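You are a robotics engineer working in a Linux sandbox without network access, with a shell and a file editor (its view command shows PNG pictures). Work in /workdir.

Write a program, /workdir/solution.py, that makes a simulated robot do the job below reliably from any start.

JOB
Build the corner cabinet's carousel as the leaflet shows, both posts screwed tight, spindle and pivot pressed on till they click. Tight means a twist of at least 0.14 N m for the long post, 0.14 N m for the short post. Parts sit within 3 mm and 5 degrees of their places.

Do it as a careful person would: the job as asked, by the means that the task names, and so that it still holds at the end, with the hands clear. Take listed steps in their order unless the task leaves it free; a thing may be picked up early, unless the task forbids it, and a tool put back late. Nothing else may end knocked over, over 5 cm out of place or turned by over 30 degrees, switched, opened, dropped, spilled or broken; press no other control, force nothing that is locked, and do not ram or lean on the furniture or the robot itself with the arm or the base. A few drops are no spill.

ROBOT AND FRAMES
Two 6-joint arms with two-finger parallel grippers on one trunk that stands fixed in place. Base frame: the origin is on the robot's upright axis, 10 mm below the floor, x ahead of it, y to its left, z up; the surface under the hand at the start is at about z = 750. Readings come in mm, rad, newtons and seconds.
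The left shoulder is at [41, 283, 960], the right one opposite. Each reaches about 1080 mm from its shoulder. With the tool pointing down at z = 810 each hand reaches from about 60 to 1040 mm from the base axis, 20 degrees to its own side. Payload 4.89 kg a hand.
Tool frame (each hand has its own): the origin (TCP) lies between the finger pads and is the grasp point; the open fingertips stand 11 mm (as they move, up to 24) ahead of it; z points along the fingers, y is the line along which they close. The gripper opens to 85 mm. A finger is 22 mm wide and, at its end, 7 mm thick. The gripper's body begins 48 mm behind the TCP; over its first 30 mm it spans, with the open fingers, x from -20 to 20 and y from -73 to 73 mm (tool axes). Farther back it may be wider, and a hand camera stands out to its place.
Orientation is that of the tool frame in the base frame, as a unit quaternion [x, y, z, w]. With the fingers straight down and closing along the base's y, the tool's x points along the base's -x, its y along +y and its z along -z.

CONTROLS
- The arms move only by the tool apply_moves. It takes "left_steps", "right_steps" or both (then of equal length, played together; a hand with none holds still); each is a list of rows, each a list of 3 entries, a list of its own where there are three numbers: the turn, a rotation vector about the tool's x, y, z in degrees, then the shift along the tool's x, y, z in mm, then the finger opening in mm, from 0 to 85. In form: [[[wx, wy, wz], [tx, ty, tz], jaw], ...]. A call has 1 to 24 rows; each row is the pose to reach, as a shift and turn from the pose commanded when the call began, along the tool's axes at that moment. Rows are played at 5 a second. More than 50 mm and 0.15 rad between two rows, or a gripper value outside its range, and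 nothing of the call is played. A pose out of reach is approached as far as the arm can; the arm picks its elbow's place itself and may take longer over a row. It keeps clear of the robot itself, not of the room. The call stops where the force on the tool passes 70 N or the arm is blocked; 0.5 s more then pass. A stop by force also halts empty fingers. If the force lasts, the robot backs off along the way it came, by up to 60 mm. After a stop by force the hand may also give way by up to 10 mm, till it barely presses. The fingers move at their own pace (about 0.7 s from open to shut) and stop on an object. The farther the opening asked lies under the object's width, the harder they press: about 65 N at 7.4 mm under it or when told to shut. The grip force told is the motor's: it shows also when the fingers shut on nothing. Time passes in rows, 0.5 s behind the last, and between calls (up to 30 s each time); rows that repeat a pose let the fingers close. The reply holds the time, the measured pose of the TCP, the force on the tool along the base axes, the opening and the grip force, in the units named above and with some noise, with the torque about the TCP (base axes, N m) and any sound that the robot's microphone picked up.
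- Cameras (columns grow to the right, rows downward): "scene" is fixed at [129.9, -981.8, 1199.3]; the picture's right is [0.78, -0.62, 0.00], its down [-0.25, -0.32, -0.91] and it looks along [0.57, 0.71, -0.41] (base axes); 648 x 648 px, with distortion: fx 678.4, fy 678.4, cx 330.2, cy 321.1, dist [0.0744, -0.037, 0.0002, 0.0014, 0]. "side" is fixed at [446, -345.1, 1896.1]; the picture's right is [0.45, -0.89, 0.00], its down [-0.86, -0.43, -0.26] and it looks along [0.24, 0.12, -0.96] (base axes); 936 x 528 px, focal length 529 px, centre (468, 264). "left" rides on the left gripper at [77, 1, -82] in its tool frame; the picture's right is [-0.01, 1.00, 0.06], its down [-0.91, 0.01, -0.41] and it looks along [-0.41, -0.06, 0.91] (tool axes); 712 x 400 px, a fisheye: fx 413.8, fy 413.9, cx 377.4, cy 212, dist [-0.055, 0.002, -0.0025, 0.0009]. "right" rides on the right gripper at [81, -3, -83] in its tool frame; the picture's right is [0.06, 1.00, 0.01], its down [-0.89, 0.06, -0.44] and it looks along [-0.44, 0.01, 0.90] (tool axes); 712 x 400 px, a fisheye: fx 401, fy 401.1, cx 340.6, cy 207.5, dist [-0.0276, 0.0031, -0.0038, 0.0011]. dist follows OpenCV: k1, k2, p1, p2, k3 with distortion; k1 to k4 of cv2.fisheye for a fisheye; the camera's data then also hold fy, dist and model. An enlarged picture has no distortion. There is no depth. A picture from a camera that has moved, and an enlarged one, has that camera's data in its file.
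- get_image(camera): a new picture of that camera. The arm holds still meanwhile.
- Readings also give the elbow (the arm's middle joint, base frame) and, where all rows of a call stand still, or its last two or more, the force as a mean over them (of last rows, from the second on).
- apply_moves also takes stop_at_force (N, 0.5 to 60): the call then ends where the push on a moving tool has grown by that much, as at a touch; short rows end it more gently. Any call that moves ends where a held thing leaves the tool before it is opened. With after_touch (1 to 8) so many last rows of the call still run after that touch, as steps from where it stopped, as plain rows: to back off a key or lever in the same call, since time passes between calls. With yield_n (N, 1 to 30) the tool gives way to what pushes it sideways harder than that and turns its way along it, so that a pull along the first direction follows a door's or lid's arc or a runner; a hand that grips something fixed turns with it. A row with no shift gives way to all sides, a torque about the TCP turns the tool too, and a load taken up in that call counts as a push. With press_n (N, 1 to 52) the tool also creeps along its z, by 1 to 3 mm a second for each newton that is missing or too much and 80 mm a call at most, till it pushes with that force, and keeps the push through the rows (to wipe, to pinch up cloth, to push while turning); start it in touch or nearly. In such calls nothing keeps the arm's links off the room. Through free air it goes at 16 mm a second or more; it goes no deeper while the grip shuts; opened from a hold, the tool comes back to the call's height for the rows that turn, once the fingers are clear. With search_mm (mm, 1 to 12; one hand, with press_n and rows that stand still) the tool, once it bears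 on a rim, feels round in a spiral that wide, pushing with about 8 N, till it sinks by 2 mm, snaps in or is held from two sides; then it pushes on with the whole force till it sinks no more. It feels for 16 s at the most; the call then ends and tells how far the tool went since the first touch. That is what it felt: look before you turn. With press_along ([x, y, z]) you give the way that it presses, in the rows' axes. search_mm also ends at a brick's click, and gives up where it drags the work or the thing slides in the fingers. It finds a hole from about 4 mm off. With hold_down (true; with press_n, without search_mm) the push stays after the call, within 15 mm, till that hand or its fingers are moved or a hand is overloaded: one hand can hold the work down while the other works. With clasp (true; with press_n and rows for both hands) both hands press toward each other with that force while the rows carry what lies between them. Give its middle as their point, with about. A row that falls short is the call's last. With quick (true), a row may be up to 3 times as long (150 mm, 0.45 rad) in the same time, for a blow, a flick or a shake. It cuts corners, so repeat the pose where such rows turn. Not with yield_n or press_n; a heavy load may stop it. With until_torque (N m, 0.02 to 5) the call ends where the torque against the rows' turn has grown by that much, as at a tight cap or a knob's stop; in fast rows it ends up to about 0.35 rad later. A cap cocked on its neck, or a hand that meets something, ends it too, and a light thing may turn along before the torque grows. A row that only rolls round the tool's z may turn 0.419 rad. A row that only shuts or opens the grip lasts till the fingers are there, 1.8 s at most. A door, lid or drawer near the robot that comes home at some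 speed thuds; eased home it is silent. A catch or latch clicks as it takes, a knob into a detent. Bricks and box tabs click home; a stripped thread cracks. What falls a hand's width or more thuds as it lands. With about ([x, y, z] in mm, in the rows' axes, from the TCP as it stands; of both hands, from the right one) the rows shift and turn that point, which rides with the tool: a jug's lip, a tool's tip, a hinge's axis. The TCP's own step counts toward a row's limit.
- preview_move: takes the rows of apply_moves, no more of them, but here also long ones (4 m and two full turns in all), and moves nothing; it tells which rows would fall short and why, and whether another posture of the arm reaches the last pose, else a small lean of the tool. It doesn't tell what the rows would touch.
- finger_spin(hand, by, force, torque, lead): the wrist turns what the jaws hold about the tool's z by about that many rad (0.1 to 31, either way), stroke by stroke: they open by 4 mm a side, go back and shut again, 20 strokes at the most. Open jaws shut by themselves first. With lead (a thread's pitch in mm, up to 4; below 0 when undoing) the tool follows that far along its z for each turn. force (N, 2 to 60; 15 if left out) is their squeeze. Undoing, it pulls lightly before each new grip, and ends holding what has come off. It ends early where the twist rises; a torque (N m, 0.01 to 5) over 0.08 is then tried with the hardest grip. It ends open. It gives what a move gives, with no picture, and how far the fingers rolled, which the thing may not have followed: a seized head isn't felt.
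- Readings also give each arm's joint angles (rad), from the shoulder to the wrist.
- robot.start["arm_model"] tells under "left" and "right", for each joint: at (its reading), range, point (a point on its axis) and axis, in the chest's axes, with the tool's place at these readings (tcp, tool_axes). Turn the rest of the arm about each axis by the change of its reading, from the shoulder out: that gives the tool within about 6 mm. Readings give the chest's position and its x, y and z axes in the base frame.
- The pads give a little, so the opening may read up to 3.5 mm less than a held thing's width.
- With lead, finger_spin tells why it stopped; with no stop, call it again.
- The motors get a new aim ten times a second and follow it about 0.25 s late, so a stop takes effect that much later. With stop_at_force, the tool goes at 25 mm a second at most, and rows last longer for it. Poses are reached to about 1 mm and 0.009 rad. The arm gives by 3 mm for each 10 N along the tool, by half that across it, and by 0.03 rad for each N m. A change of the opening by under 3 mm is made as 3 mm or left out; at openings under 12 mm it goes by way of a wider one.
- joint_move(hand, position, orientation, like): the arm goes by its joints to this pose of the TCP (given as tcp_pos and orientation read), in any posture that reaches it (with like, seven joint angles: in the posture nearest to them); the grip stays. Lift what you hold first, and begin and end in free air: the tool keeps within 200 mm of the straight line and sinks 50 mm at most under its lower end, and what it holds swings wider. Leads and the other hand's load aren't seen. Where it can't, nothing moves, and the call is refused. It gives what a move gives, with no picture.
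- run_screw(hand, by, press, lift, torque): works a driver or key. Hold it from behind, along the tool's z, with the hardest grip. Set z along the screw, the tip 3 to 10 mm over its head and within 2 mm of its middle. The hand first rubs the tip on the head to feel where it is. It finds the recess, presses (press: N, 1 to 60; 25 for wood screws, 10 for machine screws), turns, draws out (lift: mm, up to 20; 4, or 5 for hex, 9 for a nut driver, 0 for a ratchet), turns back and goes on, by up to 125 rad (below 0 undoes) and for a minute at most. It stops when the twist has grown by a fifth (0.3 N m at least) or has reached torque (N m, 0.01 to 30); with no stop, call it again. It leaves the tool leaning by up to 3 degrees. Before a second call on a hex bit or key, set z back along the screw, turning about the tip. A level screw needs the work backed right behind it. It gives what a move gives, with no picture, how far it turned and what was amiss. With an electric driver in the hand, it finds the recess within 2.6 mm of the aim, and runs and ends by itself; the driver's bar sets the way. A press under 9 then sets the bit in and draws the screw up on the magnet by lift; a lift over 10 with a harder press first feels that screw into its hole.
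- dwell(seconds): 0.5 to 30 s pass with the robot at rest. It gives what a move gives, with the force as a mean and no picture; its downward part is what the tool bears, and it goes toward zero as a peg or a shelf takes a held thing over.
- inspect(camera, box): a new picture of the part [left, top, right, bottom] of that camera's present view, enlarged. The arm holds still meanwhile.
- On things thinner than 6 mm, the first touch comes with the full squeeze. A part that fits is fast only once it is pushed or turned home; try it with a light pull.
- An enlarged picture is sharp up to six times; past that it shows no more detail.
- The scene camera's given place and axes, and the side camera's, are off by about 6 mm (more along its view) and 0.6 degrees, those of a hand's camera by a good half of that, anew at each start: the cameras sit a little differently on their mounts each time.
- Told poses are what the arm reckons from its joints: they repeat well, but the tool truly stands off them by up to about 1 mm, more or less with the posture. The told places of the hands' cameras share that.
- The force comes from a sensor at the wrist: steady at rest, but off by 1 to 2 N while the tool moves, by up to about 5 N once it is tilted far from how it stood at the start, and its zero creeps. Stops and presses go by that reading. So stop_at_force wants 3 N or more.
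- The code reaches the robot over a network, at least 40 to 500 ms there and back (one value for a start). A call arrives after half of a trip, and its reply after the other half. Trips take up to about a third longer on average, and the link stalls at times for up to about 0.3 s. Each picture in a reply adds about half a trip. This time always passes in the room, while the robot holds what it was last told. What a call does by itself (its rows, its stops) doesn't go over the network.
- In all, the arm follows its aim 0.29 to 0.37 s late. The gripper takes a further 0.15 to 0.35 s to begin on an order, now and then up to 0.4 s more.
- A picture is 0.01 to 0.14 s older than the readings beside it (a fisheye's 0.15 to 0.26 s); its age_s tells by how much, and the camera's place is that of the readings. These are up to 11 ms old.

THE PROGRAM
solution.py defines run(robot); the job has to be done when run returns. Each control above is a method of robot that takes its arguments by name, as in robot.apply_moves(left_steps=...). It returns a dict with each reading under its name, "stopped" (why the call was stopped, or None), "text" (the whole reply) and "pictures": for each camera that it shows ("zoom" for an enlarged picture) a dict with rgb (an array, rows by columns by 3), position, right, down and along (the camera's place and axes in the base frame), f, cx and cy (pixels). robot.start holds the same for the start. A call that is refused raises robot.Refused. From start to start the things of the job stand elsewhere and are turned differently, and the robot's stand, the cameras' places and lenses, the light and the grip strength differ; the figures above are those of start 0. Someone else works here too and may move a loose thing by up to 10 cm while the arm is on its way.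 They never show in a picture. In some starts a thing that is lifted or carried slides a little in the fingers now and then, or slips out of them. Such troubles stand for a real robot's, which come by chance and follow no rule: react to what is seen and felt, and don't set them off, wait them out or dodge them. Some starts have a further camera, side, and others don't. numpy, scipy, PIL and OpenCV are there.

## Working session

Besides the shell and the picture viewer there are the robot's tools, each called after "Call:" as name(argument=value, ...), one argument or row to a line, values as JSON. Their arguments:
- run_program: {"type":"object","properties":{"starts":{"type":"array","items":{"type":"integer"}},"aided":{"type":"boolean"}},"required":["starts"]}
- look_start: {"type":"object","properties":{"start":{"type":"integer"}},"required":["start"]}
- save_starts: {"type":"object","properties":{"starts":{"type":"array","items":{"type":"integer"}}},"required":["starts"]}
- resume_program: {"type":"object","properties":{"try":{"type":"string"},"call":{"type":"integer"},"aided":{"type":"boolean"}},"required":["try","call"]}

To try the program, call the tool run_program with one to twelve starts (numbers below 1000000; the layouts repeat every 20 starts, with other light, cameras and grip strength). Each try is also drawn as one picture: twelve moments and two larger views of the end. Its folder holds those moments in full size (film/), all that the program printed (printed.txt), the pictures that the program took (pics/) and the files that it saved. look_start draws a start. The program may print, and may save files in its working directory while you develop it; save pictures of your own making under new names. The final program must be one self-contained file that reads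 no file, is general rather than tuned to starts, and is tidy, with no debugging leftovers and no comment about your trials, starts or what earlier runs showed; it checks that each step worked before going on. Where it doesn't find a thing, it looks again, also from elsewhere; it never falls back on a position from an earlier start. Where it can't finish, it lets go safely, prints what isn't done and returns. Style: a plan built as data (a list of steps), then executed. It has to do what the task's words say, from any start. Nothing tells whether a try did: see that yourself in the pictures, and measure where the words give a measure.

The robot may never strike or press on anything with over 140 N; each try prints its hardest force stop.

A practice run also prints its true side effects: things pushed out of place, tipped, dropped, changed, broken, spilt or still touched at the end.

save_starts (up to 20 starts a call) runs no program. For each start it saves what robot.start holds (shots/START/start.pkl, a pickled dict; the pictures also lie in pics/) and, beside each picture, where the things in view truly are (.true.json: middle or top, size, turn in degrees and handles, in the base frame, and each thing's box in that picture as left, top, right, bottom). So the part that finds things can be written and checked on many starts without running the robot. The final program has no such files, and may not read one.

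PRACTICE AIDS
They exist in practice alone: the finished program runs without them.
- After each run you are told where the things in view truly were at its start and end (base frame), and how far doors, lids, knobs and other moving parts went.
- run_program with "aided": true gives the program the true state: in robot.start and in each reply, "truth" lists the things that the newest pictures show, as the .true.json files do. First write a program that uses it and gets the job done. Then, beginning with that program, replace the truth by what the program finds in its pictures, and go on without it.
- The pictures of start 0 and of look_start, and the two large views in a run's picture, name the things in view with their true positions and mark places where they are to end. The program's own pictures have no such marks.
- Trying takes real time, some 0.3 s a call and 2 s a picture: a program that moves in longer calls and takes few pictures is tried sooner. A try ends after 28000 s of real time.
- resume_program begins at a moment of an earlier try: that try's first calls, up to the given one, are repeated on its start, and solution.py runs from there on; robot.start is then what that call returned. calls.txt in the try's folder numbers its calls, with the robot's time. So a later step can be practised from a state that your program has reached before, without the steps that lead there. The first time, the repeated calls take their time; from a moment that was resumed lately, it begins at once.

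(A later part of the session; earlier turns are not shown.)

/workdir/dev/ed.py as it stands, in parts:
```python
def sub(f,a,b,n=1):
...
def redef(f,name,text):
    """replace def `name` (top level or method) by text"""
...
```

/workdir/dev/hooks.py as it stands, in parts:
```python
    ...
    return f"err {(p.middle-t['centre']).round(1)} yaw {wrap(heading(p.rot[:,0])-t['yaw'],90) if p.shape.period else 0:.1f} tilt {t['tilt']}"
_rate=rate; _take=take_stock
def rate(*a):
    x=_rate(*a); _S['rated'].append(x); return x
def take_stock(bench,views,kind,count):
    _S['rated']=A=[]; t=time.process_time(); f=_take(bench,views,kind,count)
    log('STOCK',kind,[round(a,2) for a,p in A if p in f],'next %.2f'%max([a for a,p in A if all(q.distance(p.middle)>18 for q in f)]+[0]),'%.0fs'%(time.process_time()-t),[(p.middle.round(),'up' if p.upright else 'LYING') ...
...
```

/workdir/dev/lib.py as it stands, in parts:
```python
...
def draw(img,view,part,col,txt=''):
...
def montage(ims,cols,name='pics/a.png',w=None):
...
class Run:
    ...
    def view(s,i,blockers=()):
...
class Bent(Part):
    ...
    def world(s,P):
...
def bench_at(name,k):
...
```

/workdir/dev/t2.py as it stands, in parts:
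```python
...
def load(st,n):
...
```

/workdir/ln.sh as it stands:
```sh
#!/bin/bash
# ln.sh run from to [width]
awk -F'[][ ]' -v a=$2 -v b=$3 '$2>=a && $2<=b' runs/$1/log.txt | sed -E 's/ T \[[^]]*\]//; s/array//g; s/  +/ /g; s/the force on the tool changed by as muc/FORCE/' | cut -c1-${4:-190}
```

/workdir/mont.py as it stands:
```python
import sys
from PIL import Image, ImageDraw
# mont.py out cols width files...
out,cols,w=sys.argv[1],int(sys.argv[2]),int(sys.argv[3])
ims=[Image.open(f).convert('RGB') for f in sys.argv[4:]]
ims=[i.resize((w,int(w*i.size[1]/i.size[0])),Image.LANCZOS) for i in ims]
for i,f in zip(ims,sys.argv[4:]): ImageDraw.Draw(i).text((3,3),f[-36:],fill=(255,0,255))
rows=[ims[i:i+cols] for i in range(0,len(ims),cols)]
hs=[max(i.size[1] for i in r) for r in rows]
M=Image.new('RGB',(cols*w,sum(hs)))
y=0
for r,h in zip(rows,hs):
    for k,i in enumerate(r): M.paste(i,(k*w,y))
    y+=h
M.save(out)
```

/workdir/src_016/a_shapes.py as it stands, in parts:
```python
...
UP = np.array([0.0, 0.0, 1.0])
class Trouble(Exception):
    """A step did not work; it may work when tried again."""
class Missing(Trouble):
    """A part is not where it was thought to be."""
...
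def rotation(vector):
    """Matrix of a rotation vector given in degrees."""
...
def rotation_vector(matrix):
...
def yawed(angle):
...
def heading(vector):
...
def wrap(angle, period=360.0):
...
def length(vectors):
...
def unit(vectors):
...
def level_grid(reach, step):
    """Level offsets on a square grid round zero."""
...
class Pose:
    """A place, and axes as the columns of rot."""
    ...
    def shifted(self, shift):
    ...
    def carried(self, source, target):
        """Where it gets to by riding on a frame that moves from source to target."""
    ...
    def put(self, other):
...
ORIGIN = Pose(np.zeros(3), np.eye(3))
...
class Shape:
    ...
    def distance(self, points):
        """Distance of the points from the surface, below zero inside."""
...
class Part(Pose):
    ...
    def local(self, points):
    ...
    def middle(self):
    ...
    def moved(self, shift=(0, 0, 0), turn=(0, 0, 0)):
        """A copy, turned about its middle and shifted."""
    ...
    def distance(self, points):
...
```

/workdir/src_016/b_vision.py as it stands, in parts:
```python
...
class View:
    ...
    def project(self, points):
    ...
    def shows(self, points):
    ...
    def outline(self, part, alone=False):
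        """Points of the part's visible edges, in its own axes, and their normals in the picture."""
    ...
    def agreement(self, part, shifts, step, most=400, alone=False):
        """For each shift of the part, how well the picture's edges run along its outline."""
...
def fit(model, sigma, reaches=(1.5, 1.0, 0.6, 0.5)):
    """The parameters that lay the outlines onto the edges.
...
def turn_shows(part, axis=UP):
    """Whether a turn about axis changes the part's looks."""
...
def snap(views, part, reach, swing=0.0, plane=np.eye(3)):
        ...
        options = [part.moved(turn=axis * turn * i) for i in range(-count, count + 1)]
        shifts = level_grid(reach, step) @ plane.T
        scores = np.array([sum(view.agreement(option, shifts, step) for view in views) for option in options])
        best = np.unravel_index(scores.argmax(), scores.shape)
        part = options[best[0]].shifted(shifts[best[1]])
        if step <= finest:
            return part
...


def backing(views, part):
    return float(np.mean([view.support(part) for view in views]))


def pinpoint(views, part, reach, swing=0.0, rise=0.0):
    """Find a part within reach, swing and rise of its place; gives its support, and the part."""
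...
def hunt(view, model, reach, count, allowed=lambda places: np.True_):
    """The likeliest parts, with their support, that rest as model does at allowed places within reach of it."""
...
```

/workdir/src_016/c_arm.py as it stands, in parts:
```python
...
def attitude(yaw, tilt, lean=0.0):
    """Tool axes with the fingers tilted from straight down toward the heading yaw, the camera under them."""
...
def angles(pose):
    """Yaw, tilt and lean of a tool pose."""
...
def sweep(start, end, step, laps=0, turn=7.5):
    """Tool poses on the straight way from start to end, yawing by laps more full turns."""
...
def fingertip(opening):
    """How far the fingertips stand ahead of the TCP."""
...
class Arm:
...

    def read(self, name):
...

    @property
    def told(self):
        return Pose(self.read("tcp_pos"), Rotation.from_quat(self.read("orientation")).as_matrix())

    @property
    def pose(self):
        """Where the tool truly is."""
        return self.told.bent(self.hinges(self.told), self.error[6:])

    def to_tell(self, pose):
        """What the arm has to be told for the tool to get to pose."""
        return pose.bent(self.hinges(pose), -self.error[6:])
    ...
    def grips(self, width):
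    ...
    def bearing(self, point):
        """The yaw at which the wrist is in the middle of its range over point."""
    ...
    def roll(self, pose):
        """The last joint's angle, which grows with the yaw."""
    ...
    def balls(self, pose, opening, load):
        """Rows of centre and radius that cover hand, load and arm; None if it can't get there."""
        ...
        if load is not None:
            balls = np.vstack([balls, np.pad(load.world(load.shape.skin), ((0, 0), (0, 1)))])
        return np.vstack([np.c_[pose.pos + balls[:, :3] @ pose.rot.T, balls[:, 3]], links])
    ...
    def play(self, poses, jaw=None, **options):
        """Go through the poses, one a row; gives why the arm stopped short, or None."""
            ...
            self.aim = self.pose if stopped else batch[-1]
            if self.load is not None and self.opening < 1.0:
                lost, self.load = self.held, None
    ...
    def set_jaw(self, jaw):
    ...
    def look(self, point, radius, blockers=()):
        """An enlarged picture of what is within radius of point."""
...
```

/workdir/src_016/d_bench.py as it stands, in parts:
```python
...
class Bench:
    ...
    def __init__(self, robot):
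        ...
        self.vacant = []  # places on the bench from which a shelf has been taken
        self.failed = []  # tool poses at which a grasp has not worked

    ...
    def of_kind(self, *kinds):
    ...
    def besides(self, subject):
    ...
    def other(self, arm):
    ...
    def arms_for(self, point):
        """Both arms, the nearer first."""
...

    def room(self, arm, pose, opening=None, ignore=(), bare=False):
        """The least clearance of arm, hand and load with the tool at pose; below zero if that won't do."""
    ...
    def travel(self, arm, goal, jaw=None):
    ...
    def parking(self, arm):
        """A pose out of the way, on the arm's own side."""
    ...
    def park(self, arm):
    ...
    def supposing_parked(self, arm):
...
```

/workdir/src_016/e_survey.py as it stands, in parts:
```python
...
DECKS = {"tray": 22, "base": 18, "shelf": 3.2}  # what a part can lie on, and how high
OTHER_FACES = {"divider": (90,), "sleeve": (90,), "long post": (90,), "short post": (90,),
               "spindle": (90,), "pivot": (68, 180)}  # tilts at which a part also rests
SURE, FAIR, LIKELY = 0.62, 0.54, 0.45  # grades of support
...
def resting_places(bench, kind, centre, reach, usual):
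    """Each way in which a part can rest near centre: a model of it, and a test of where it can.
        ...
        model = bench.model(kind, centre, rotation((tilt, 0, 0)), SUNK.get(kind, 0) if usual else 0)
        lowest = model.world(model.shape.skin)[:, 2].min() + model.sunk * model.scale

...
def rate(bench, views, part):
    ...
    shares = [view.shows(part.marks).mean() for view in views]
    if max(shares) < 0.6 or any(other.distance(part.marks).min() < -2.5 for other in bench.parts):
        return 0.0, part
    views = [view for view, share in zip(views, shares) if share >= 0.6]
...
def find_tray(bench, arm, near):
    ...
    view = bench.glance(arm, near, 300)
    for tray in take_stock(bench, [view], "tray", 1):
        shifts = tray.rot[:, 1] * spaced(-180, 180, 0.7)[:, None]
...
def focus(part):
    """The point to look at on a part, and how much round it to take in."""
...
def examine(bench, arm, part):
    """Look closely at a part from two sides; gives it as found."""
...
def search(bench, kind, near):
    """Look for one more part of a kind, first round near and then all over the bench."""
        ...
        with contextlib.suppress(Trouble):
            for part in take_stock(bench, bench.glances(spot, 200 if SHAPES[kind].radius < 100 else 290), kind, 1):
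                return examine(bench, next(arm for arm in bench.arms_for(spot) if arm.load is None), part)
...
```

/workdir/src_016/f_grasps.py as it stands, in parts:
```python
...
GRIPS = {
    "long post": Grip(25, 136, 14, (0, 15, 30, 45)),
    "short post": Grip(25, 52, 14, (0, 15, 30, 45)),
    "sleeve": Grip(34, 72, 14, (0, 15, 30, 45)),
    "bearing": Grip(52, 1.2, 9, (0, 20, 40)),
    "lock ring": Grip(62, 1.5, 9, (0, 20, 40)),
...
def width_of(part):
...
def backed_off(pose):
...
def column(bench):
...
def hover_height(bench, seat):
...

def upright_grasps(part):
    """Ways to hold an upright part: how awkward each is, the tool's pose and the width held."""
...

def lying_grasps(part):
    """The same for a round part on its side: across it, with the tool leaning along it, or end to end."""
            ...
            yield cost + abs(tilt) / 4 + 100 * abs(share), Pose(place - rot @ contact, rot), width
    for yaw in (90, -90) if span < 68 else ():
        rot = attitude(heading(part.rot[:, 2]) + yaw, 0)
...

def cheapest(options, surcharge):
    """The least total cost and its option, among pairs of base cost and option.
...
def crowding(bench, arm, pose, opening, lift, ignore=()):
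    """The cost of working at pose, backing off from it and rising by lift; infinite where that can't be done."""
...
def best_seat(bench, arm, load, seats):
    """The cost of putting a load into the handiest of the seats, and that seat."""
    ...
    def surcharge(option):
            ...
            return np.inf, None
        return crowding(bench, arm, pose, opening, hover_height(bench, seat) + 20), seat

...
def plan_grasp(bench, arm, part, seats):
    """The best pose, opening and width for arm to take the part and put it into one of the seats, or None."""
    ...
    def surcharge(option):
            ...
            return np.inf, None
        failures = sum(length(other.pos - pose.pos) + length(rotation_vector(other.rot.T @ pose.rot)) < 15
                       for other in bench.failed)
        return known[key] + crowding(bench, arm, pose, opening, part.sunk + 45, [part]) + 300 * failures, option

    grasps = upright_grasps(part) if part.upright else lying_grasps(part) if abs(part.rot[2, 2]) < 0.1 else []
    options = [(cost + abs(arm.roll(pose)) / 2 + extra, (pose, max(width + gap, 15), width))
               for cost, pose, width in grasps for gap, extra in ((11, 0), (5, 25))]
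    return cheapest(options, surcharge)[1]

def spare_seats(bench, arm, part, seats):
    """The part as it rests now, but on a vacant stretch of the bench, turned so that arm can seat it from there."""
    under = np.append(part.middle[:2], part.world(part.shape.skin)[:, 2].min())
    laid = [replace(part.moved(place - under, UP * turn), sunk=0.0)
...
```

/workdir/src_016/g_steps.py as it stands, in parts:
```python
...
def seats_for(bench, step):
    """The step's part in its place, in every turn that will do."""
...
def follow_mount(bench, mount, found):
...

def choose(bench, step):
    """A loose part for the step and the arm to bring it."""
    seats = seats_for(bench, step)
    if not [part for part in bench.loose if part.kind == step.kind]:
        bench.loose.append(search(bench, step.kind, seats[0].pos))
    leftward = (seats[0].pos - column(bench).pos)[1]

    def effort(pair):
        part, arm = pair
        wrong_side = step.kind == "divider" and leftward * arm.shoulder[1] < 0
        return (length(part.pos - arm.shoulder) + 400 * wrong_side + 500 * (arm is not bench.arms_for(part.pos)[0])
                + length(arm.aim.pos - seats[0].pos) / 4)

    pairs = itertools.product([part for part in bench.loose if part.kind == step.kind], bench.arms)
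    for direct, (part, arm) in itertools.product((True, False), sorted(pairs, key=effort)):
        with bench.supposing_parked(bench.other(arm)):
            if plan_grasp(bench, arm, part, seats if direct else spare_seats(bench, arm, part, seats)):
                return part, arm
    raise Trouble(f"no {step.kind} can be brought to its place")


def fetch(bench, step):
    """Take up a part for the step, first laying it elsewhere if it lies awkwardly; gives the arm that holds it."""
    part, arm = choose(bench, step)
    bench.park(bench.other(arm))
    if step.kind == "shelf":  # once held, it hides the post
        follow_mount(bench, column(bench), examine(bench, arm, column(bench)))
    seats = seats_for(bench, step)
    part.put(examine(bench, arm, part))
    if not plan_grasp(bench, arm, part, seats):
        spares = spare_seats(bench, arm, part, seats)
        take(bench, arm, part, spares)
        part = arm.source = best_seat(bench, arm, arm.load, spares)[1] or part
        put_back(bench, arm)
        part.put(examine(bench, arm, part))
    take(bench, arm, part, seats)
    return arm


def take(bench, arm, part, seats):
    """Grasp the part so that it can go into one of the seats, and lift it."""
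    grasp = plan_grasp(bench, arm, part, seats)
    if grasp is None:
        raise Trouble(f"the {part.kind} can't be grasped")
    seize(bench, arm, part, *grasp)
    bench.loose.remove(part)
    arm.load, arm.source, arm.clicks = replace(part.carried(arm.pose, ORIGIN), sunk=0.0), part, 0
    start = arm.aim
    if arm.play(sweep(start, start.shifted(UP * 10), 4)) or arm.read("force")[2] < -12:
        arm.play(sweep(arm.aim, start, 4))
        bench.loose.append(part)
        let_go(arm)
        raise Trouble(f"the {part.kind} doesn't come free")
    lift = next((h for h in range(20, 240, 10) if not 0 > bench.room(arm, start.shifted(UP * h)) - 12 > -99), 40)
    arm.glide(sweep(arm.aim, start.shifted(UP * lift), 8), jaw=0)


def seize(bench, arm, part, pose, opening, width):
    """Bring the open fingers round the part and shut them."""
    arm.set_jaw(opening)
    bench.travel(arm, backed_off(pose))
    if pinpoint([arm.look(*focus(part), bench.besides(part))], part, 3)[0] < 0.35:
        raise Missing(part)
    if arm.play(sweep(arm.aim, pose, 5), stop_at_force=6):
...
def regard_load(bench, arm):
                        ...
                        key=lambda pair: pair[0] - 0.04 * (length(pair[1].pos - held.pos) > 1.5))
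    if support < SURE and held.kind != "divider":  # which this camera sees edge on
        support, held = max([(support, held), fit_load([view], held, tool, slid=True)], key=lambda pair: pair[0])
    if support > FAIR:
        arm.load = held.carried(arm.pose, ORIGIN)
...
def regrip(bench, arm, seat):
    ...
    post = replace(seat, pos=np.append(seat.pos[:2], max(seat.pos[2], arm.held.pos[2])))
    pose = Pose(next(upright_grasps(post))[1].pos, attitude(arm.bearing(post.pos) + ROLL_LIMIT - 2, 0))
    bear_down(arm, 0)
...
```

View /workdir/pics/a.png

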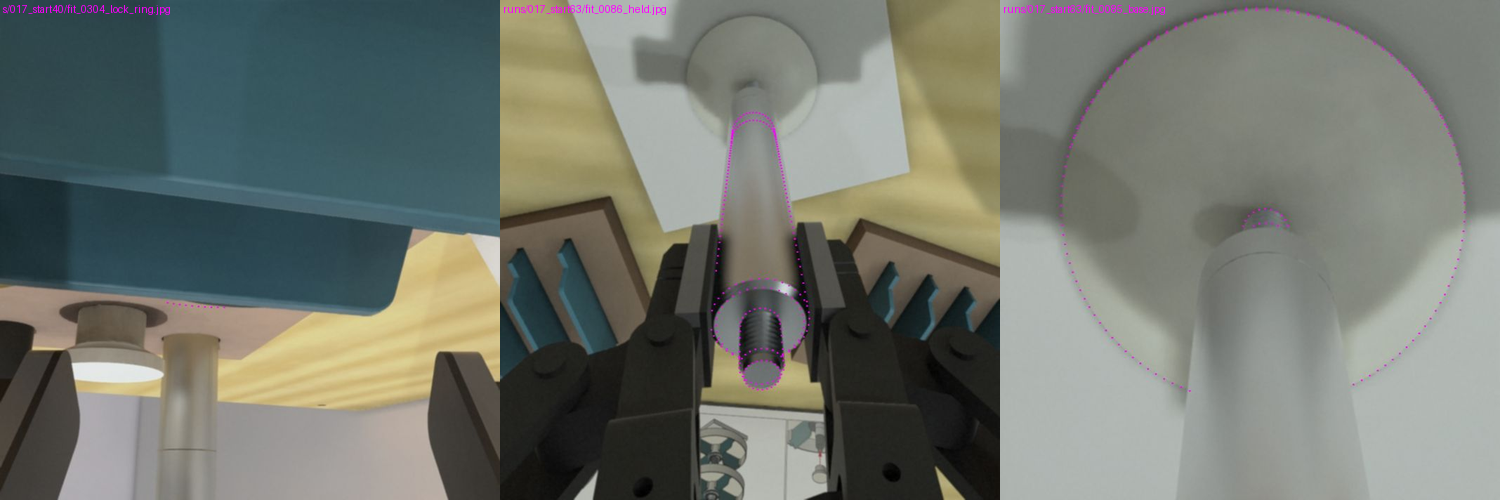

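```bash
cd /workdir && ls runs/017_start63/film | tail -4; ./ln.sh 017_start47 538 560 160 | grep -E "STOCK|PIN|GRASP";  python3 mont.py pics/a.png 3 500 runs/017_start43/fit_029[24]* runs/017_start63/film/$(ls runs/017_start63/film | grep -v end | tail -1)
```

```text
08_1503s.png
09_1791s.png
10_2256s.png
11_2555s.png
[542 1386] STOCK divider [0.87] next 0.61 5s [(([600., 1., 738.]), 'LYING')]
[546 1399] PIN divider [0.95 0.96] [573.7 -0.6 738.4] d [0.1 0.7 0.1] r [-0. 0. -0.3] 
[546 1399] PIN divider [0.58 0.53] [627.3 2.8 738.3] d [0.1 0.3 0. ] r [-0. 0. -0.3] 
[550 1408] PIN divider [0.94 0.96] [573.5 -0.6 738.3] d [-0.2 0. -0.1] r [0. 0. 0.1] 
[550 1408] PIN divider [0.57 0.55] [627. 3. 738.4] d [-0.3 0.1 -0. ] r [0. 0. 0.1] 
[550 1408] GRASP right roll -13 tilt -45 o 15 0.8s
[553 1421] PIN divider [0.84] [573.2 -0.9 738. ] d [-0.2 -0.3 -0.3] r [ 0. -0. 0.1] 
```

View /workdir/pics/a.png

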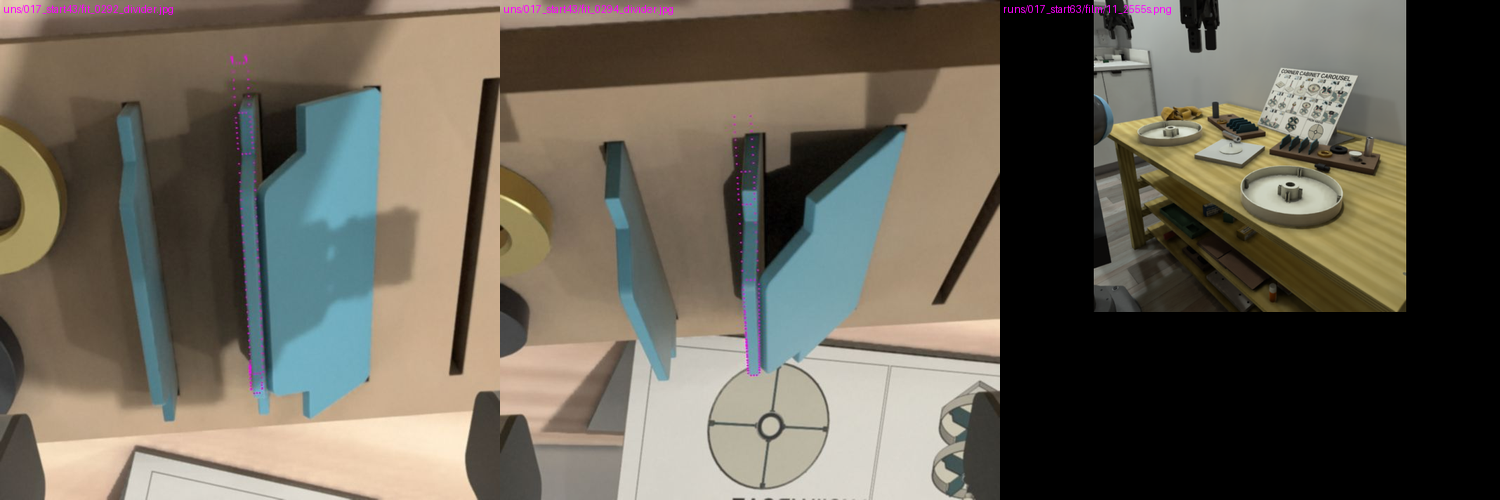

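```bash
cd /workdir
cat > dev/t24.py <<'EOF'
exec(open('/workdir/dev/lib.py').read())
ims=[]
for name,k,kind,src,n0 in (('017_start43',6,'divider',(840,-263,741),280),('017_start63',0,'long post',(827,274,741),101)):
    r=Run(name); b=bench_at(name,k); b.loose.remove(min(b.loose,key=lambda p:length(p.pos-src)))
    I=[i for i,m in enumerate(r.meta) if m['n']<=n0][-2:]; V=[r.view(i,b.parts) for i in I]
    OTHER_FACES['divider']=(45,90,135)
    for v in V:
        t=time.time(); H=[]
        for model,allowed in resting_places(b,kind,v.point,v.radius,False):
            H+=hunt(v,model,1.3*v.radius,4,allowed)
        H.sort(key=lambda h:-h[0]); print(name,'%.1fs'%(time.time()-t))
        for s,p in H[:4]: print('  %.2f'%s,p.middle.round(),p.rot[:,2]); draw(v.img,v,p,(255,0,255))
        ims.append(cv2.resize(v.img,(712,712)))
montage(ims,4,w=480)
EOF
python3 dev/t24.py
```

```text
017_start43 5.0s
  0.60 [ 848. -279.  778.] [ 0.36 -0.61  0.71]
  0.52 [ 874. -259.  778.] [-0.6  -0.37 -0.71]
  0.49 [ 868. -327.  785.] [0. 0. 1.]
  0.43 [ 827. -291.  778.] [ 0.34 -0.62  0.71]
017_start43 6.8s
  0.75 [ 951. -273.  757.] [-0.15  0.69 -0.71]
  0.71 [ 843. -281.  778.] [ 0.36 -0.61  0.71]
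  0.53 [ 944. -271.  757.] [-0.03 -0.71 -0.71]
  0.50 [ 799. -302.  778.] [0.6  0.37 0.71]
017_start63 7.2s
  0.66 [688. -38. 750.] [-0.02 -1.    0.  ]
  0.57 [688. -21. 750.] [ 0.02  1.   -0.  ]
  0.40 [ 641. -246.  767.] [-0.83 -0.56  0.  ]
  0.38 [ 562. -102.  767.] [0.83 0.56 0.  ]
017_start63 8.5s
  0.44 [684. -22. 750.] [0.1  0.99 0.  ]
  0.42 [689. -34. 750.] [ 0.12 -0.99  0.  ]
  0.42 [698. -10. 750.] [-0.13  0.99 -0.  ]
  0.36 [ 534. -209.  767.] [ 0.56 -0.83 -0.  ]
```

View /workdir/pics/a.png

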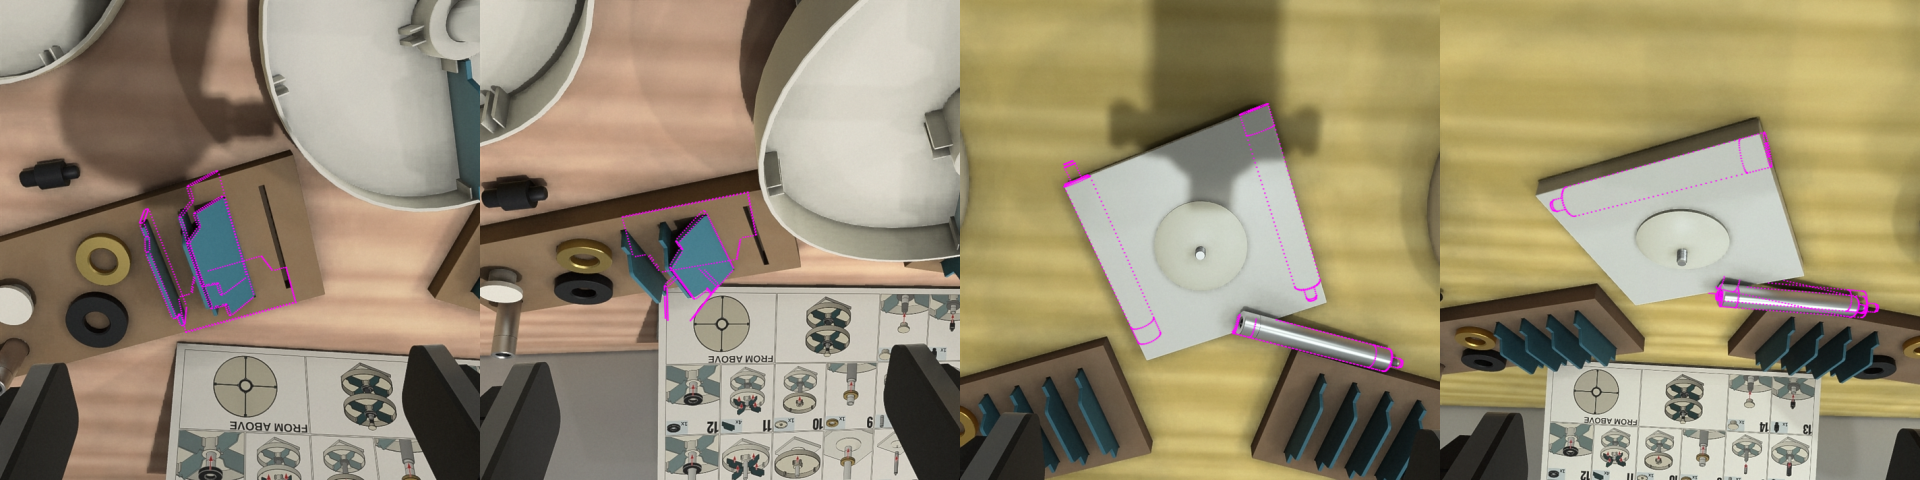

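```bash
cd /workdir && cat > /tmp/e.py <<'EOF'
exec(open('dev/ed.py').read())
sub('a','''    @property
    def marks(self):''','''    @property
    def askew(self):
        """Whether it neither stands nor lies level."""
        return np.abs(self.rot[2]).max() < 0.9999

    @property
    def skin(self):
        return self.world(self.shape.skin)

    @property
    def marks(self):''')
redef('b','settle','''
def settle(views, part, rise=0.05, reaches=(1.5, 1.0, 0.6, 0.5)):
    """Fit a part that is nearly in place; rise is how uncertain its height is."""
    sigma = [5, 5, 3, 3, 3, 3] if part.askew and len(views) > 1 else [5, 5, rise, 0.01, 0.01, 0.01 + 5 * turn_shows(part)]
    x = fit(lambda x: [(view, part.moved(x[:3], x[3:])) for view in views], sigma, reaches)
    return part.moved(x[:3], x[3:])


def best_match(views, options, shifts, step, most=400):
    """The one of the optional parts, at the one of the shifts, that agrees best with the views."""
    scores = np.array([sum(view.agreement(option, shifts, step, most) for view in views) for option in options])
    option, shift = np.unravel_index(scores.argmax(), scores.shape)
    return options[option].shifted(shifts[shift])
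''')
sub('b','''        shifts = level_grid(reach, step) @ plane.T
        scores = np.array([sum(view.agreement(option, shifts, step) for view in views) for option in options])
        best = np.unravel_index(scores.argmax(), scores.shape)
        part = options[best[0]].shifted(shifts[best[1]])
''','''        part = best_match(views, options, level_grid(reach, step) @ plane.T, step)
''')
sub('b','def backing(views','''def tumble(views, part, steps=(4, 2.5, 1.5, 1)):
    """Find a part that looks about right in the first view, but may lean and lie higher or lower."""
    dice = np.random.default_rng(0)
    ray = unit(views[0].eye - part.middle)
    shifts = (level_grid(2, 1)[:, None] + ray * np.arange(-7, 8)[:, None]).reshape(-1, 3)
    for step in steps:
        turns = dice.normal(0, 3 * step, (60, 3))
        options = [part.moved(turn=turn - 0.8 * ray * (turn @ ray)) for turn in turns]
        part = best_match(views, [part, *options], step * shifts, step, 100)
    return part


def backing(views''')
sub('c','load.world(load.shape.skin)','load.skin')
sub('e','model.world(model.shape.skin)','model.skin')
sub('f','part.world(part.shape.skin)','part.skin')
sub('e','{"divider": (90,), ','{"divider": (45, 90, 135), ')
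redef('e','take_stock','''
def sightings(bench, views, kind, count):
    """Rated parts of a kind: first those that stand as usual, then those that lie about, then those that lean."""
    for usual in (True, False):
        hits = [(support * view.shows(part.marks).mean(), part, view) for view in views
                for model, allowed in resting_places(bench, kind, view.point, view.radius, usual)
                for support, part in hunt(view, model, 1.3 * view.radius, count + 3, allowed)]
        yield [rate(bench, views, part) for support, part, _ in hits if support > 0.2]
    leads = sorted(hits, key=lambda hit: -hit[0])[:6]
    yield [rate(bench, views, tumble(sorted(views, key=lambda other: other is not view), part))
           for _, part, view in leads]


def take_stock(bench, views, kind, count, stages=2):
    """Up to count more parts of a kind, as the views show them."""
    found = []
    for view in views:
        view.blockers = [solid for solid in view.blockers if solid.kind == "fingers"] + bench.parts
    for stage, rated in zip(range(stages), sightings(bench, views, kind, count)):
        found += [(support - 0.08 * (stage == 2), part) for support, part in rated]  # a free fit always looks better
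        chosen = []
        for support, part in sorted(found, key=lambda pair: -pair[0]):
            if len(chosen) < count and all(other.distance(part.middle) > 18 for _, other in chosen):
                chosen.append((support, part))
        if len(chosen) == count and chosen[-1][0] > SURE:
            break
    return [part for support, part in chosen if support > LIKELY]
''')
sub('e','take_stock(bench, [view], "tray", 1)','take_stock(bench, [view], "tray", 1, stages=1)')
sub('e','''else 290), kind, 1):''','''else 290), kind, 1, 3):''')
sub('/workdir/dev/hooks.py','def take_stock(bench,views,kind,count):','def take_stock(bench,views,kind,count,stages=2):')
sub('/workdir/dev/hooks.py','_take(bench,views,kind,count)','_take(bench,views,kind,count,stages)')
EOF
python3 /tmp/e.py; cat > dev/t24.py <<'EOF'
exec(open('/workdir/dev/lib.py').read())
ims=[]
for name,k,kind,src,n0 in (('017_start43',6,'divider',(840,-263,741),280),('017_start63',0,'long post',(827,274,741),101),('017_start47',14,'divider',(780,-70,741),542)):
    r=Run(name); b=bench_at(name,k); b.loose.remove(min(b.loose,key=lambda p:length(p.pos-src)))
    I=[i for i,m in enumerate(r.meta) if m['n']<=n0][-2:]; V=[r.view(i,b.parts) for i in I]
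    t=time.time()
    for H in sightings(b,V,kind,1):
        H.sort(key=lambda h:-h[0]); print(name,'%.1fs'%(time.time()-t),*['| %.2f %s %s'%(s,p.middle.round(),p.rot[:,2]) for s,p in H[:3]])
    for v in V: draw(v.img,v,H[0][1],(255,0,255)); u=np.clip(v.project(H[0][1].middle).astype(int),150,560); ims.append(cv2.resize(v.img[u[1]-150:u[1]+150,u[0]-150:u[0]+150],(300,300)))
montage(ims,6)
EOF
python3 dev/t24.py
```

```text
017_start43 1.6s | 0.32 [ 884. -323.  767.] [-0. -0.  1.] | 0.31 [ 878. -325.  768.] [ 0. -0.  1.] | 0.29 [ 807. -321.  767.] [ 0. -0.  1.]
017_start43 13.3s | 0.71 [ 848. -279.  778.] [ 0.4  -0.63  0.67] | 0.54 [ 843. -280.  778.] [ 0.36 -0.59  0.72] | 0.50 [ 847. -279.  780.] [-0.39  0.64 -0.66]
017_start43 23.4s | 0.83 [ 849. -279.  775.] [ 0.39 -0.64  0.66] | 0.81 [ 849. -279.  775.] [ 0.39 -0.64  0.66] | 0.33 [ 806. -300.  769.] [0.76 0.46 0.45]
017_start63 0.0s
017_start63 14.6s | 0.30 [ 870. -151.  828.] [0. 0. 1.] | 0.30 [ 525. -196.  767.] [-0.56  0.83 -0.  ] | 0.26 [ 534. -209.  767.] [ 0.56 -0.83  0.  ]
017_start63 28.2s | 0.68 [684. -21. 758.] [ 0.09  0.99 -0.13] | 0.00 [680. -36. 747.] [-0.09 -1.    0.01] | 0.00 [684. -22. 749.] [0.09 1.   0.03]
017_start47 0.7s | 0.61 [776. -29. 767.] [-0.  0.  1.] | 0.60 [775. -29. 767.] [0. 0. 1.] | 0.44 [759. -31. 767.] [-0. -0.  1.]
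017_start47 11.2s | 0.87 [600.   1. 738.] [ 1.    0.07 -0.  ] | 0.87 [600.   1. 738.] [ 1.    0.07 -0.  ] | 0.50 [600.   0. 738.] [-1.   -0.07  0.  ]
017_start47 21.0s | 0.85 [600.   1. 738.] [ 1.    0.07 -0.02] | 0.85 [600.   1. 738.] [ 1.    0.07 -0.01] | 0.50 [600.   0. 738.] [-1.   -0.07  0.01]
```

View /workdir/pics/a.png

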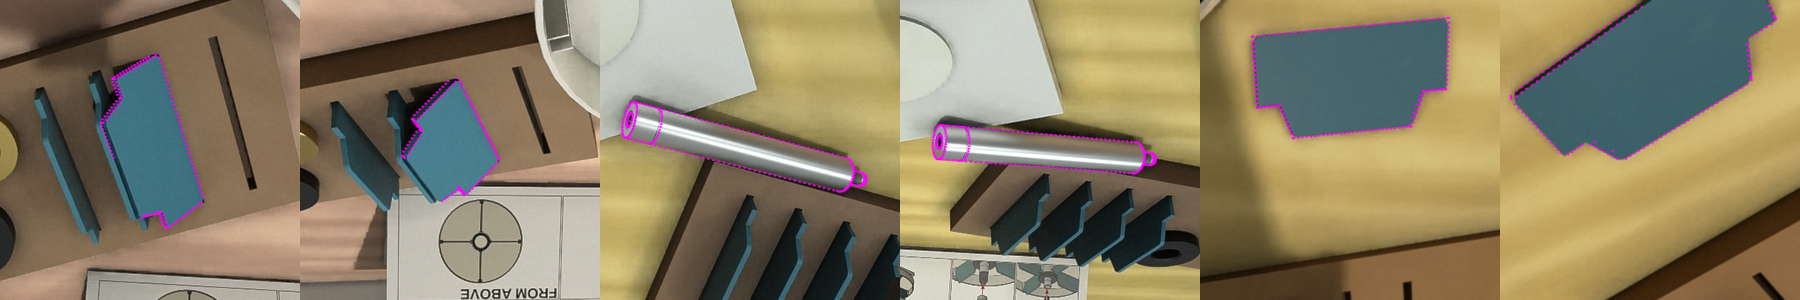

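```bash
cd /workdir && cat > /tmp/e.py <<'EOF'
exec(open('dev/ed.py').read())
sub('e','''    if max(shares) < 0.6 or any(other.distance(part.marks).min() < -2.5 for other in bench.parts):
''','''    known = any(length(other.middle - part.middle) < 10 for other in bench.of_kind(part.kind))
    if known or max(shares) < 0.6 or any(other.distance(part.marks).min() < -4 for other in bench.parts):
''')
redef('f','upright_grasps','''
def top_grasps(part, grip):
    """Ways to hold a part from its top: how awkward each is, the tool's pose and the width held."""
    width = width_of(part)
    yaws = {"divider": (0, 180), "shelf": (45, 135, 225, 315)}.get(part.kind, range(0, 360, 12))
    for yaw, tilt in itertools.product(yaws, grip.tilts):
        rot = attitude(yaw, tilt)
        contact = UP * (grip.tip * part.scale + np.abs(rot[2]) @ (11, 0, grip.depth))
        pose = Pose(contact - rot[:, 2] * (fingertip(width) - grip.depth), rot)
        yield 4 * abs(tilt), pose.carried(ORIGIN, part), width


def edge_grasps(part):
    """The same for a divider on its face, between its top and its bottom edge."""
    face = rotation((-90 * np.sign(part.rot[2, 1]), 0, 0))
    for (along, height), end, yaw in itertools.product(((14, 54), (54, 36)), (1, -1), (0, 180)):
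        rot, width = face @ attitude(yaw, 0), height * part.scale
        pose = Pose(part.scale * np.array([end * along, 0, height / 2]) - rot[:, 2] * (fingertip(width) - 1.2), rot)
        yield 100 + along, pose.carried(ORIGIN, part), width
''')
sub('f','def lying_grasps(part)','def side_grasps(part)')
sub('f','''if span < 68 else ():''','''if span < 68 and not part.askew else ():''')
sub('f','def cheapest(','''def grasps(part):
    """All the ways to hold a part, as it rests, from above."""
    grip, rise = GRIPS[part.kind], part.rot[2, 2]
    ways = list(top_grasps(part, grip))
    if part.kind == "divider":
        ways += edge_grasps(part) if abs(part.rot[2, 1]) > 0.5 else []
    elif rise < -0.8:
        ways += top_grasps(part.moved(turn=180 * part.rot[:, 0]), replace(grip, tip=1, tilts=(45, -45)))
    elif rise < 0.8:
        ways += side_grasps(part)
    return [(cost, pose, width) for cost, pose, width in ways if pose.rot[2, 2] < -0.5]


def cheapest(''')
sub('f','''    grasps = upright_grasps(part) if part.upright else lying_grasps(part) if abs(part.rot[2, 2]) < 0.1 else []
''','')
sub('f','in grasps for gap','in grasps(part) for gap')
sub('f','''hover_height(bench, seat) + 20), seat''','''max(0, hover_height(bench, seat)) + 20), seat''')
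redef('f','spare_seats','''
def set_down(part, place):
    """The part, turned as it is, resting on the bench at place."""
    return replace(part.shifted(place - np.append(part.middle[:2], part.skin[:, 2].min())), sunk=0.0)


def taking_over(taker, part, giver):
    """The pose in which an arm takes a divider by its top, beside the fingers that are at the pose giver."""
    aside = -16 * np.sign(part.local(giver.pos)[0]) * part.rot[:, 0]
    poses = [pose.shifted(aside) for cost, pose, _ in top_grasps(part, GRIPS[part.kind]) if not cost]
    return min(poses, key=lambda pose: abs(taker.roll(pose)))


def stopovers(bench, arm, part, seats):
    """Where arm may bring a part that lies awkwardly, so that it can be taken anew and put into one of the seats.

    A divider is held out to the other hand; other parts are laid on a vacant stretch of the bench.
    """
    if part.kind == "divider":
        place, lean = (arm.shoulder[0] + 480, 0, bench.level + 370), rotation((45 * np.sign(arm.shoulder[1]), 0, 0))
        return [bench.model(part.kind, place, lean @ yawed(turn)) for turn in (0, 180)]
    if part.rot[2, 2] < 0.8:
        part = replace(part, rot=rotation((88 if part.kind == "pivot" else 90, 0, 0)))
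    places = []
    for place, turn in itertools.product(bench.vacant, range(0, 360, 30)):
        laid = set_down(part.moved(turn=UP * turn), place)
        grasp = plan_grasp(bench, arm, laid, seats)
        if grasp and abs(arm.roll(grasp[0])) < 100:
            places += [laid.moved(turn=spin * laid.rot[:, 2]) for spin in range(0, 360, 6)]
    return places


def plan_push(bench, arm, part):
    """The poses from and to which the shut fingers push a part into the open, or None."""
    around = np.array([yawed(turn)[:, 0] * gap + 3 * UP for turn in range(0, 360, 45) for gap in (8, 20)])
    inland = np.mean([other.pos for other in [*bench.of_kind("tray"), bench.built[0]]], axis=0)
    low, high = part.skin[:, 2].min(), part.skin[:, 2].max()
    options = []
    for turn, stroke in itertools.product(range(0, 360, 15), (45, 95)):
        yaw = heading(part.rot[:, np.abs(part.rot[2]).argmin()]) + turn
        way, across, _ = yawed(yaw).T
        pushed = part.shifted(stroke * way)
        hemmed = np.any([other.distance(pushed.marks + around[:, None]) < 0 for other in bench.besides(part)], (0, 2))
        cost = 300 * hemmed.mean() + stroke / 3 + length(pushed.middle - inland) / 5
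        rot = attitude(arm.bearing(part.pos) + wrap(yaw + 90 - arm.bearing(part.pos), 180), 0)
        for tip in np.linspace(low + 1, high - 2.5, 4):
            met = part.skin[(part.skin[:, 2] > tip) & (np.abs((part.skin - part.middle) @ across) < 13)]
            if len(met):
                behind = part.middle + way * (((met - part.middle) @ way).min() - 13)
                start = Pose(np.append(behind[:2], tip + fingertip(0)), rot)
                options.append((cost + (tip - low) / 2 + bench.misgivings(start), (start, start.shifted(stroke * way))))

    def surcharge(option):
        start, end = option
        clear = crowding(bench, arm, start, 0, 40) < np.inf and all(
            bench.room(arm, pose, 0, [part]) > 0.5 for pose in [*sweep(start, end, 8), backed_off(end)])
        return 0 if clear else np.inf, option

    return cheapest(options, surcharge)[1]
''')
sub('f','''        failures = sum(length(other.pos - pose.pos) + length(rotation_vector(other.rot.T @ pose.rot)) < 15
                       for other in bench.failed)
''','')
sub('f','300 * failures, option','bench.misgivings(pose), option')
sub('d','''    def room(self''','''    def misgivings(self, pose):
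        """The cost of trying a tool pose that has failed before."""
        return sum(300 for other in self.failed
                   if length(other.pos - pose.pos) + length(rotation_vector(other.rot.T @ pose.rot)) < 15)

    def room(self''')
sub('d','at which a grasp has not worked','at which a grasp or a push has not worked')
sub('c','if self.load is not None and self.opening < 1.0:','if self.load is not None and (self.opening < 1.0 or "left the tool" in (stopped or "")):')
sub('g','next(upright_grasps(post))','next(top_grasps(post, GRIPS[post.kind]))')
redef('g','choose','''
def choose(bench, step):
    """A loose part for the step, a fallen one before the others, and the arm to bring it."""
    seats = seats_for(bench, step)
    if not [part for part in bench.loose if part.kind == step.kind]:
        bench.loose.append(search(bench, step.kind, seats[0].pos))
    leftward = (seats[0].pos - column(bench).pos)[1]
    plans = [lambda arm, part: plan_grasp(bench, arm, part, seats),
             lambda arm, part: plan_grasp(bench, arm, part, stopovers(bench, arm, part, seats)),
             lambda arm, part: not part.sunk and plan_push(bench, arm, part)]

    def effort(option):
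        plan, arm, part = option
        wrong_side = step.kind == "divider" and leftward * arm.shoulder[1] < 0
        return (part.upright and not part.askew, plans.index(plan),
                length(part.pos - arm.shoulder) + 400 * wrong_side + 500 * (arm is not bench.arms_for(part.pos)[0])
                + length(arm.aim.pos - seats[0].pos) / 4)

    options = itertools.product(plans, bench.arms, [part for part in bench.loose if part.kind == step.kind])
    for plan, arm, part in sorted(options, key=effort):
        with bench.supposing_parked(bench.other(arm)):
            if plan(arm, part):
                return part, arm
    raise Trouble(f"no {step.kind} can be brought to its place")
''')
redef('g','fetch','''
def fetch(bench, step):
    """Take up a part for the step, by way of a stopover if it lies awkwardly; gives the arm that holds it."""
    part, arm = choose(bench, step)
    bench.park(bench.other(arm))
    if step.kind == "shelf":  # once held, it hides the post
        follow_mount(bench, column(bench), examine(bench, arm, column(bench)))
    seats = seats_for(bench, step)
    part.put(examine(bench, arm, part))
    if not plan_grasp(bench, arm, part, seats):
        places = stopovers(bench, arm, part, seats)
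        if not plan_grasp(bench, arm, part, places):
            push(bench, arm, part)
            raise Missing(part)
        take(bench, arm, part, places)
        part = best_seat(bench, arm, arm.load, places)[1] or part
        if step.kind == "divider":
            return hand_over(bench, arm, part)
        arm.source = part
        put_back(bench, arm)
        part.put(examine(bench, arm, part))
    take(bench, arm, part, seats)
    return arm


def push(bench, arm, part):
    """Push a part that can't be grasped where it lies into the open."""
    stroke = plan_push(bench, arm, part)
    if stroke is None:
        raise Trouble(f"the {part.kind} can't be got at")
    start, end = stroke
    bench.failed.append(start)
    arm.set_jaw(0)
    bench.travel(arm, backed_off(start))
    if not arm.play(sweep(arm.aim, start, 4), stop_at_force=5):
        arm.play(sweep(start, end, 4), stop_at_force=3.5)
    arm.play(sweep(arm.aim, backed_off(arm.aim), 8))


def hand_over(bench, giver, place):
    """Hold a divider out at place and have the other hand take it; gives that arm."""
    taker, width = bench.other(giver), width_of(place)
    bench.travel(giver, ORIGIN.carried(giver.load, place))
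    held = giver.held
    pose = taking_over(taker, held, giver.pose)
    bench.travel(taker, backed_off(backed_off(pose)), width + 14)
    if not taker.play(sweep(taker.aim, pose, 5), stop_at_force=5):
        taker.set_jaw(0)
    if not taker.grips(width):
        let_go(taker)
        bench.park(taker)
        put_back(bench, giver)
        raise Trouble(f"the {place.kind} wasn't taken over")
    taker.load = held.carried(taker.pose, ORIGIN)
    taker.source = set_down(replace(held, rot=np.eye(3)), bench.vacant[0])
    let_go(giver)
    bench.park(giver)
    return taker
''')
sub('g','''    if pinpoint([arm.look(*focus(part), bench.besides(part))], part, 3)[0] < 0.35:
''','''    view = arm.look(*focus(part), bench.besides(part))
    if len(view.outline(part)[0]) > 40 and pinpoint([view], part, 3)[0] < 0.35:
''')
sub('g','''    if support < SURE and held.kind != "divider":  # which this camera sees edge on
        support, held = max([(support, held), fit_load([view], held, tool, slid=True)], key=lambda pair: pair[0])
''','')
EOF
python3 /tmp/e.py; grep -h "HELD" runs/01[67]*/log.txt | python3 -c "
import sys,re,collections,numpy as np
D=collections.defaultdict(list)
for l in sys.stdin:
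    m=re.search(r'HELD ([a-z ]+) \[([^]]*)\]',l); D[m[1]].append(max(list(map(float,m[2].split(',')))[:2]))
for k,v in D.items(): print(k,len(v),np.sort(v)[:5],np.median(v))
"; cat > dev/t25.py <<'EOF'
exec(open('/workdir/dev/lib.py').read())
for name,k,kind,src,n0 in (('017_start43',6,'divider',(840,-263,741),280),('017_start63',0,'long post',(827,274,741),101),('017_start47',14,'divider',(780,-70,741),542)):
    r=Run(name); b=bench_at(name,k); b.loose.remove(min(b.loose,key=lambda p:length(p.pos-src)))
    I=[i for i,m in enumerate(r.meta) if m['n']<=n0][-2:]; V=[r.view(i,b.parts) for i in I]
    SURE=.8; p,=take_stock(b,V,kind,1,3); b.loose.append(p); seats=seats_for(b,PLAN[k])
    for a in b.arms:
        for nm,f in (('direct',lambda:plan_grasp(b,a,p,seats)),('stop',lambda:plan_grasp(b,a,p,stopovers(b,a,p,seats))),('push',lambda:plan_push(b,a,p))):
            t=time.time(); g=f(); print(name,a.side,nm,'%.1fs'%(time.time()-t),g and (g[0].pos.round(),angles(g[0]).round(),round(a.roll(g[0])),(g[1].pos-g[0].pos).round() if nm=='push' else round(g[2])))
            if g and nm=='stop' and kind=='divider':
                load=p.carried(g[0],ORIGIN); pl=best_seat(b,a,load,stopovers(b,a,p,seats))[1]; gp=ORIGIN.carried(load,pl); o=b.other(a); tp=taking_over(o,pl,gp)
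                A=a.balls(gp,62,None); B=o.balls(tp,18,None); a.aim=gp
                print('   meet',angles(gp),round(a.roll(gp)),angles(tp),round(o.roll(tp)),'gap %.1f'%(cdist(A[:,:3],B[:,:3])-A[:,3:]-B[:,3]).min(),[round(b.room(o,q,18)) for q in(tp,backed_off(tp),backed_off(backed_off(tp)))]); o.aim=tp; print('   giver back',[round(b.room(a,q,62)) for q in(backed_off(gp),backed_off(backed_off(gp)))]); a.aim=b.parking(a); o.aim=b.parking(o)
EOF
python3 dev/t25.py | sed -E 's/array//g; s/  +/ /g'
```

```text
long post 22 [0.6  0.61 0.63 0.64 0.64] 0.68
bearing 40 [0.88 0.89 0.91 0.92 0.92] 0.95
shelf 40 [0.55 0.66 0.68 0.7  0.7 ] 0.86
divider 162 [0.61 0.62 0.63 0.64 0.64] 0.82
lock ring 37 [0.76 0.77 0.82 0.83 0.84] 0.91
sleeve 19 [0.68 0.68 0.72 0.74 0.76] 0.78
short post 20 [0.67 0.69 0.73 0.73 0.73] 0.8
spindle 18 [0.66 0.67 0.69 0.7  0.7 ] 0.725
pivot 18 [0.75 0.77 0.77 0.78 0.78] 0.82
017_start43 left direct 0.0s None
017_start43 left stop 0.0s None
017_start43 left push 0.4s None
017_start43 right direct 0.1s None
017_start43 right stop 0.1s None
017_start43 right push 0.9s (([ 866., -306., 815.]), ([31., -0., 0.]), 33, ([-49., 81., 0.]))
017_start63 left direct 0.7s None
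017_start63 left stop 0.7s None
017_start63 left push 0.5s (([706., -68., 790.]), ([25., -0., 0.]), 53, ([-19., 41., 0.]))
017_start63 right direct 0.6s None
017_start63 right stop 0.6s None
017_start63 right push 0.5s (([706., -68., 790.]), ([25., -0., 0.]), 7, ([-19., 41., 0.]))
017_start47 left direct 0.0s None
017_start47 left stop 0.2s (([599., 14., 757.]), ([94., 0., 0.]), 120, 54)
 meet [ 0. -0. -45.] 18 [ 0. -0. 45.] -13 gap -2.0 [-5, 3, 35]
 giver back [-5, 19]
017_start47 left push 0.4s (([577., 70., 761.]), ([19., -0., 0.]), 41, ([ 15., -43., 0.]))
017_start47 right direct 0.1s None
017_start47 right stop 0.1s None
017_start47 right push 1.1s None
```

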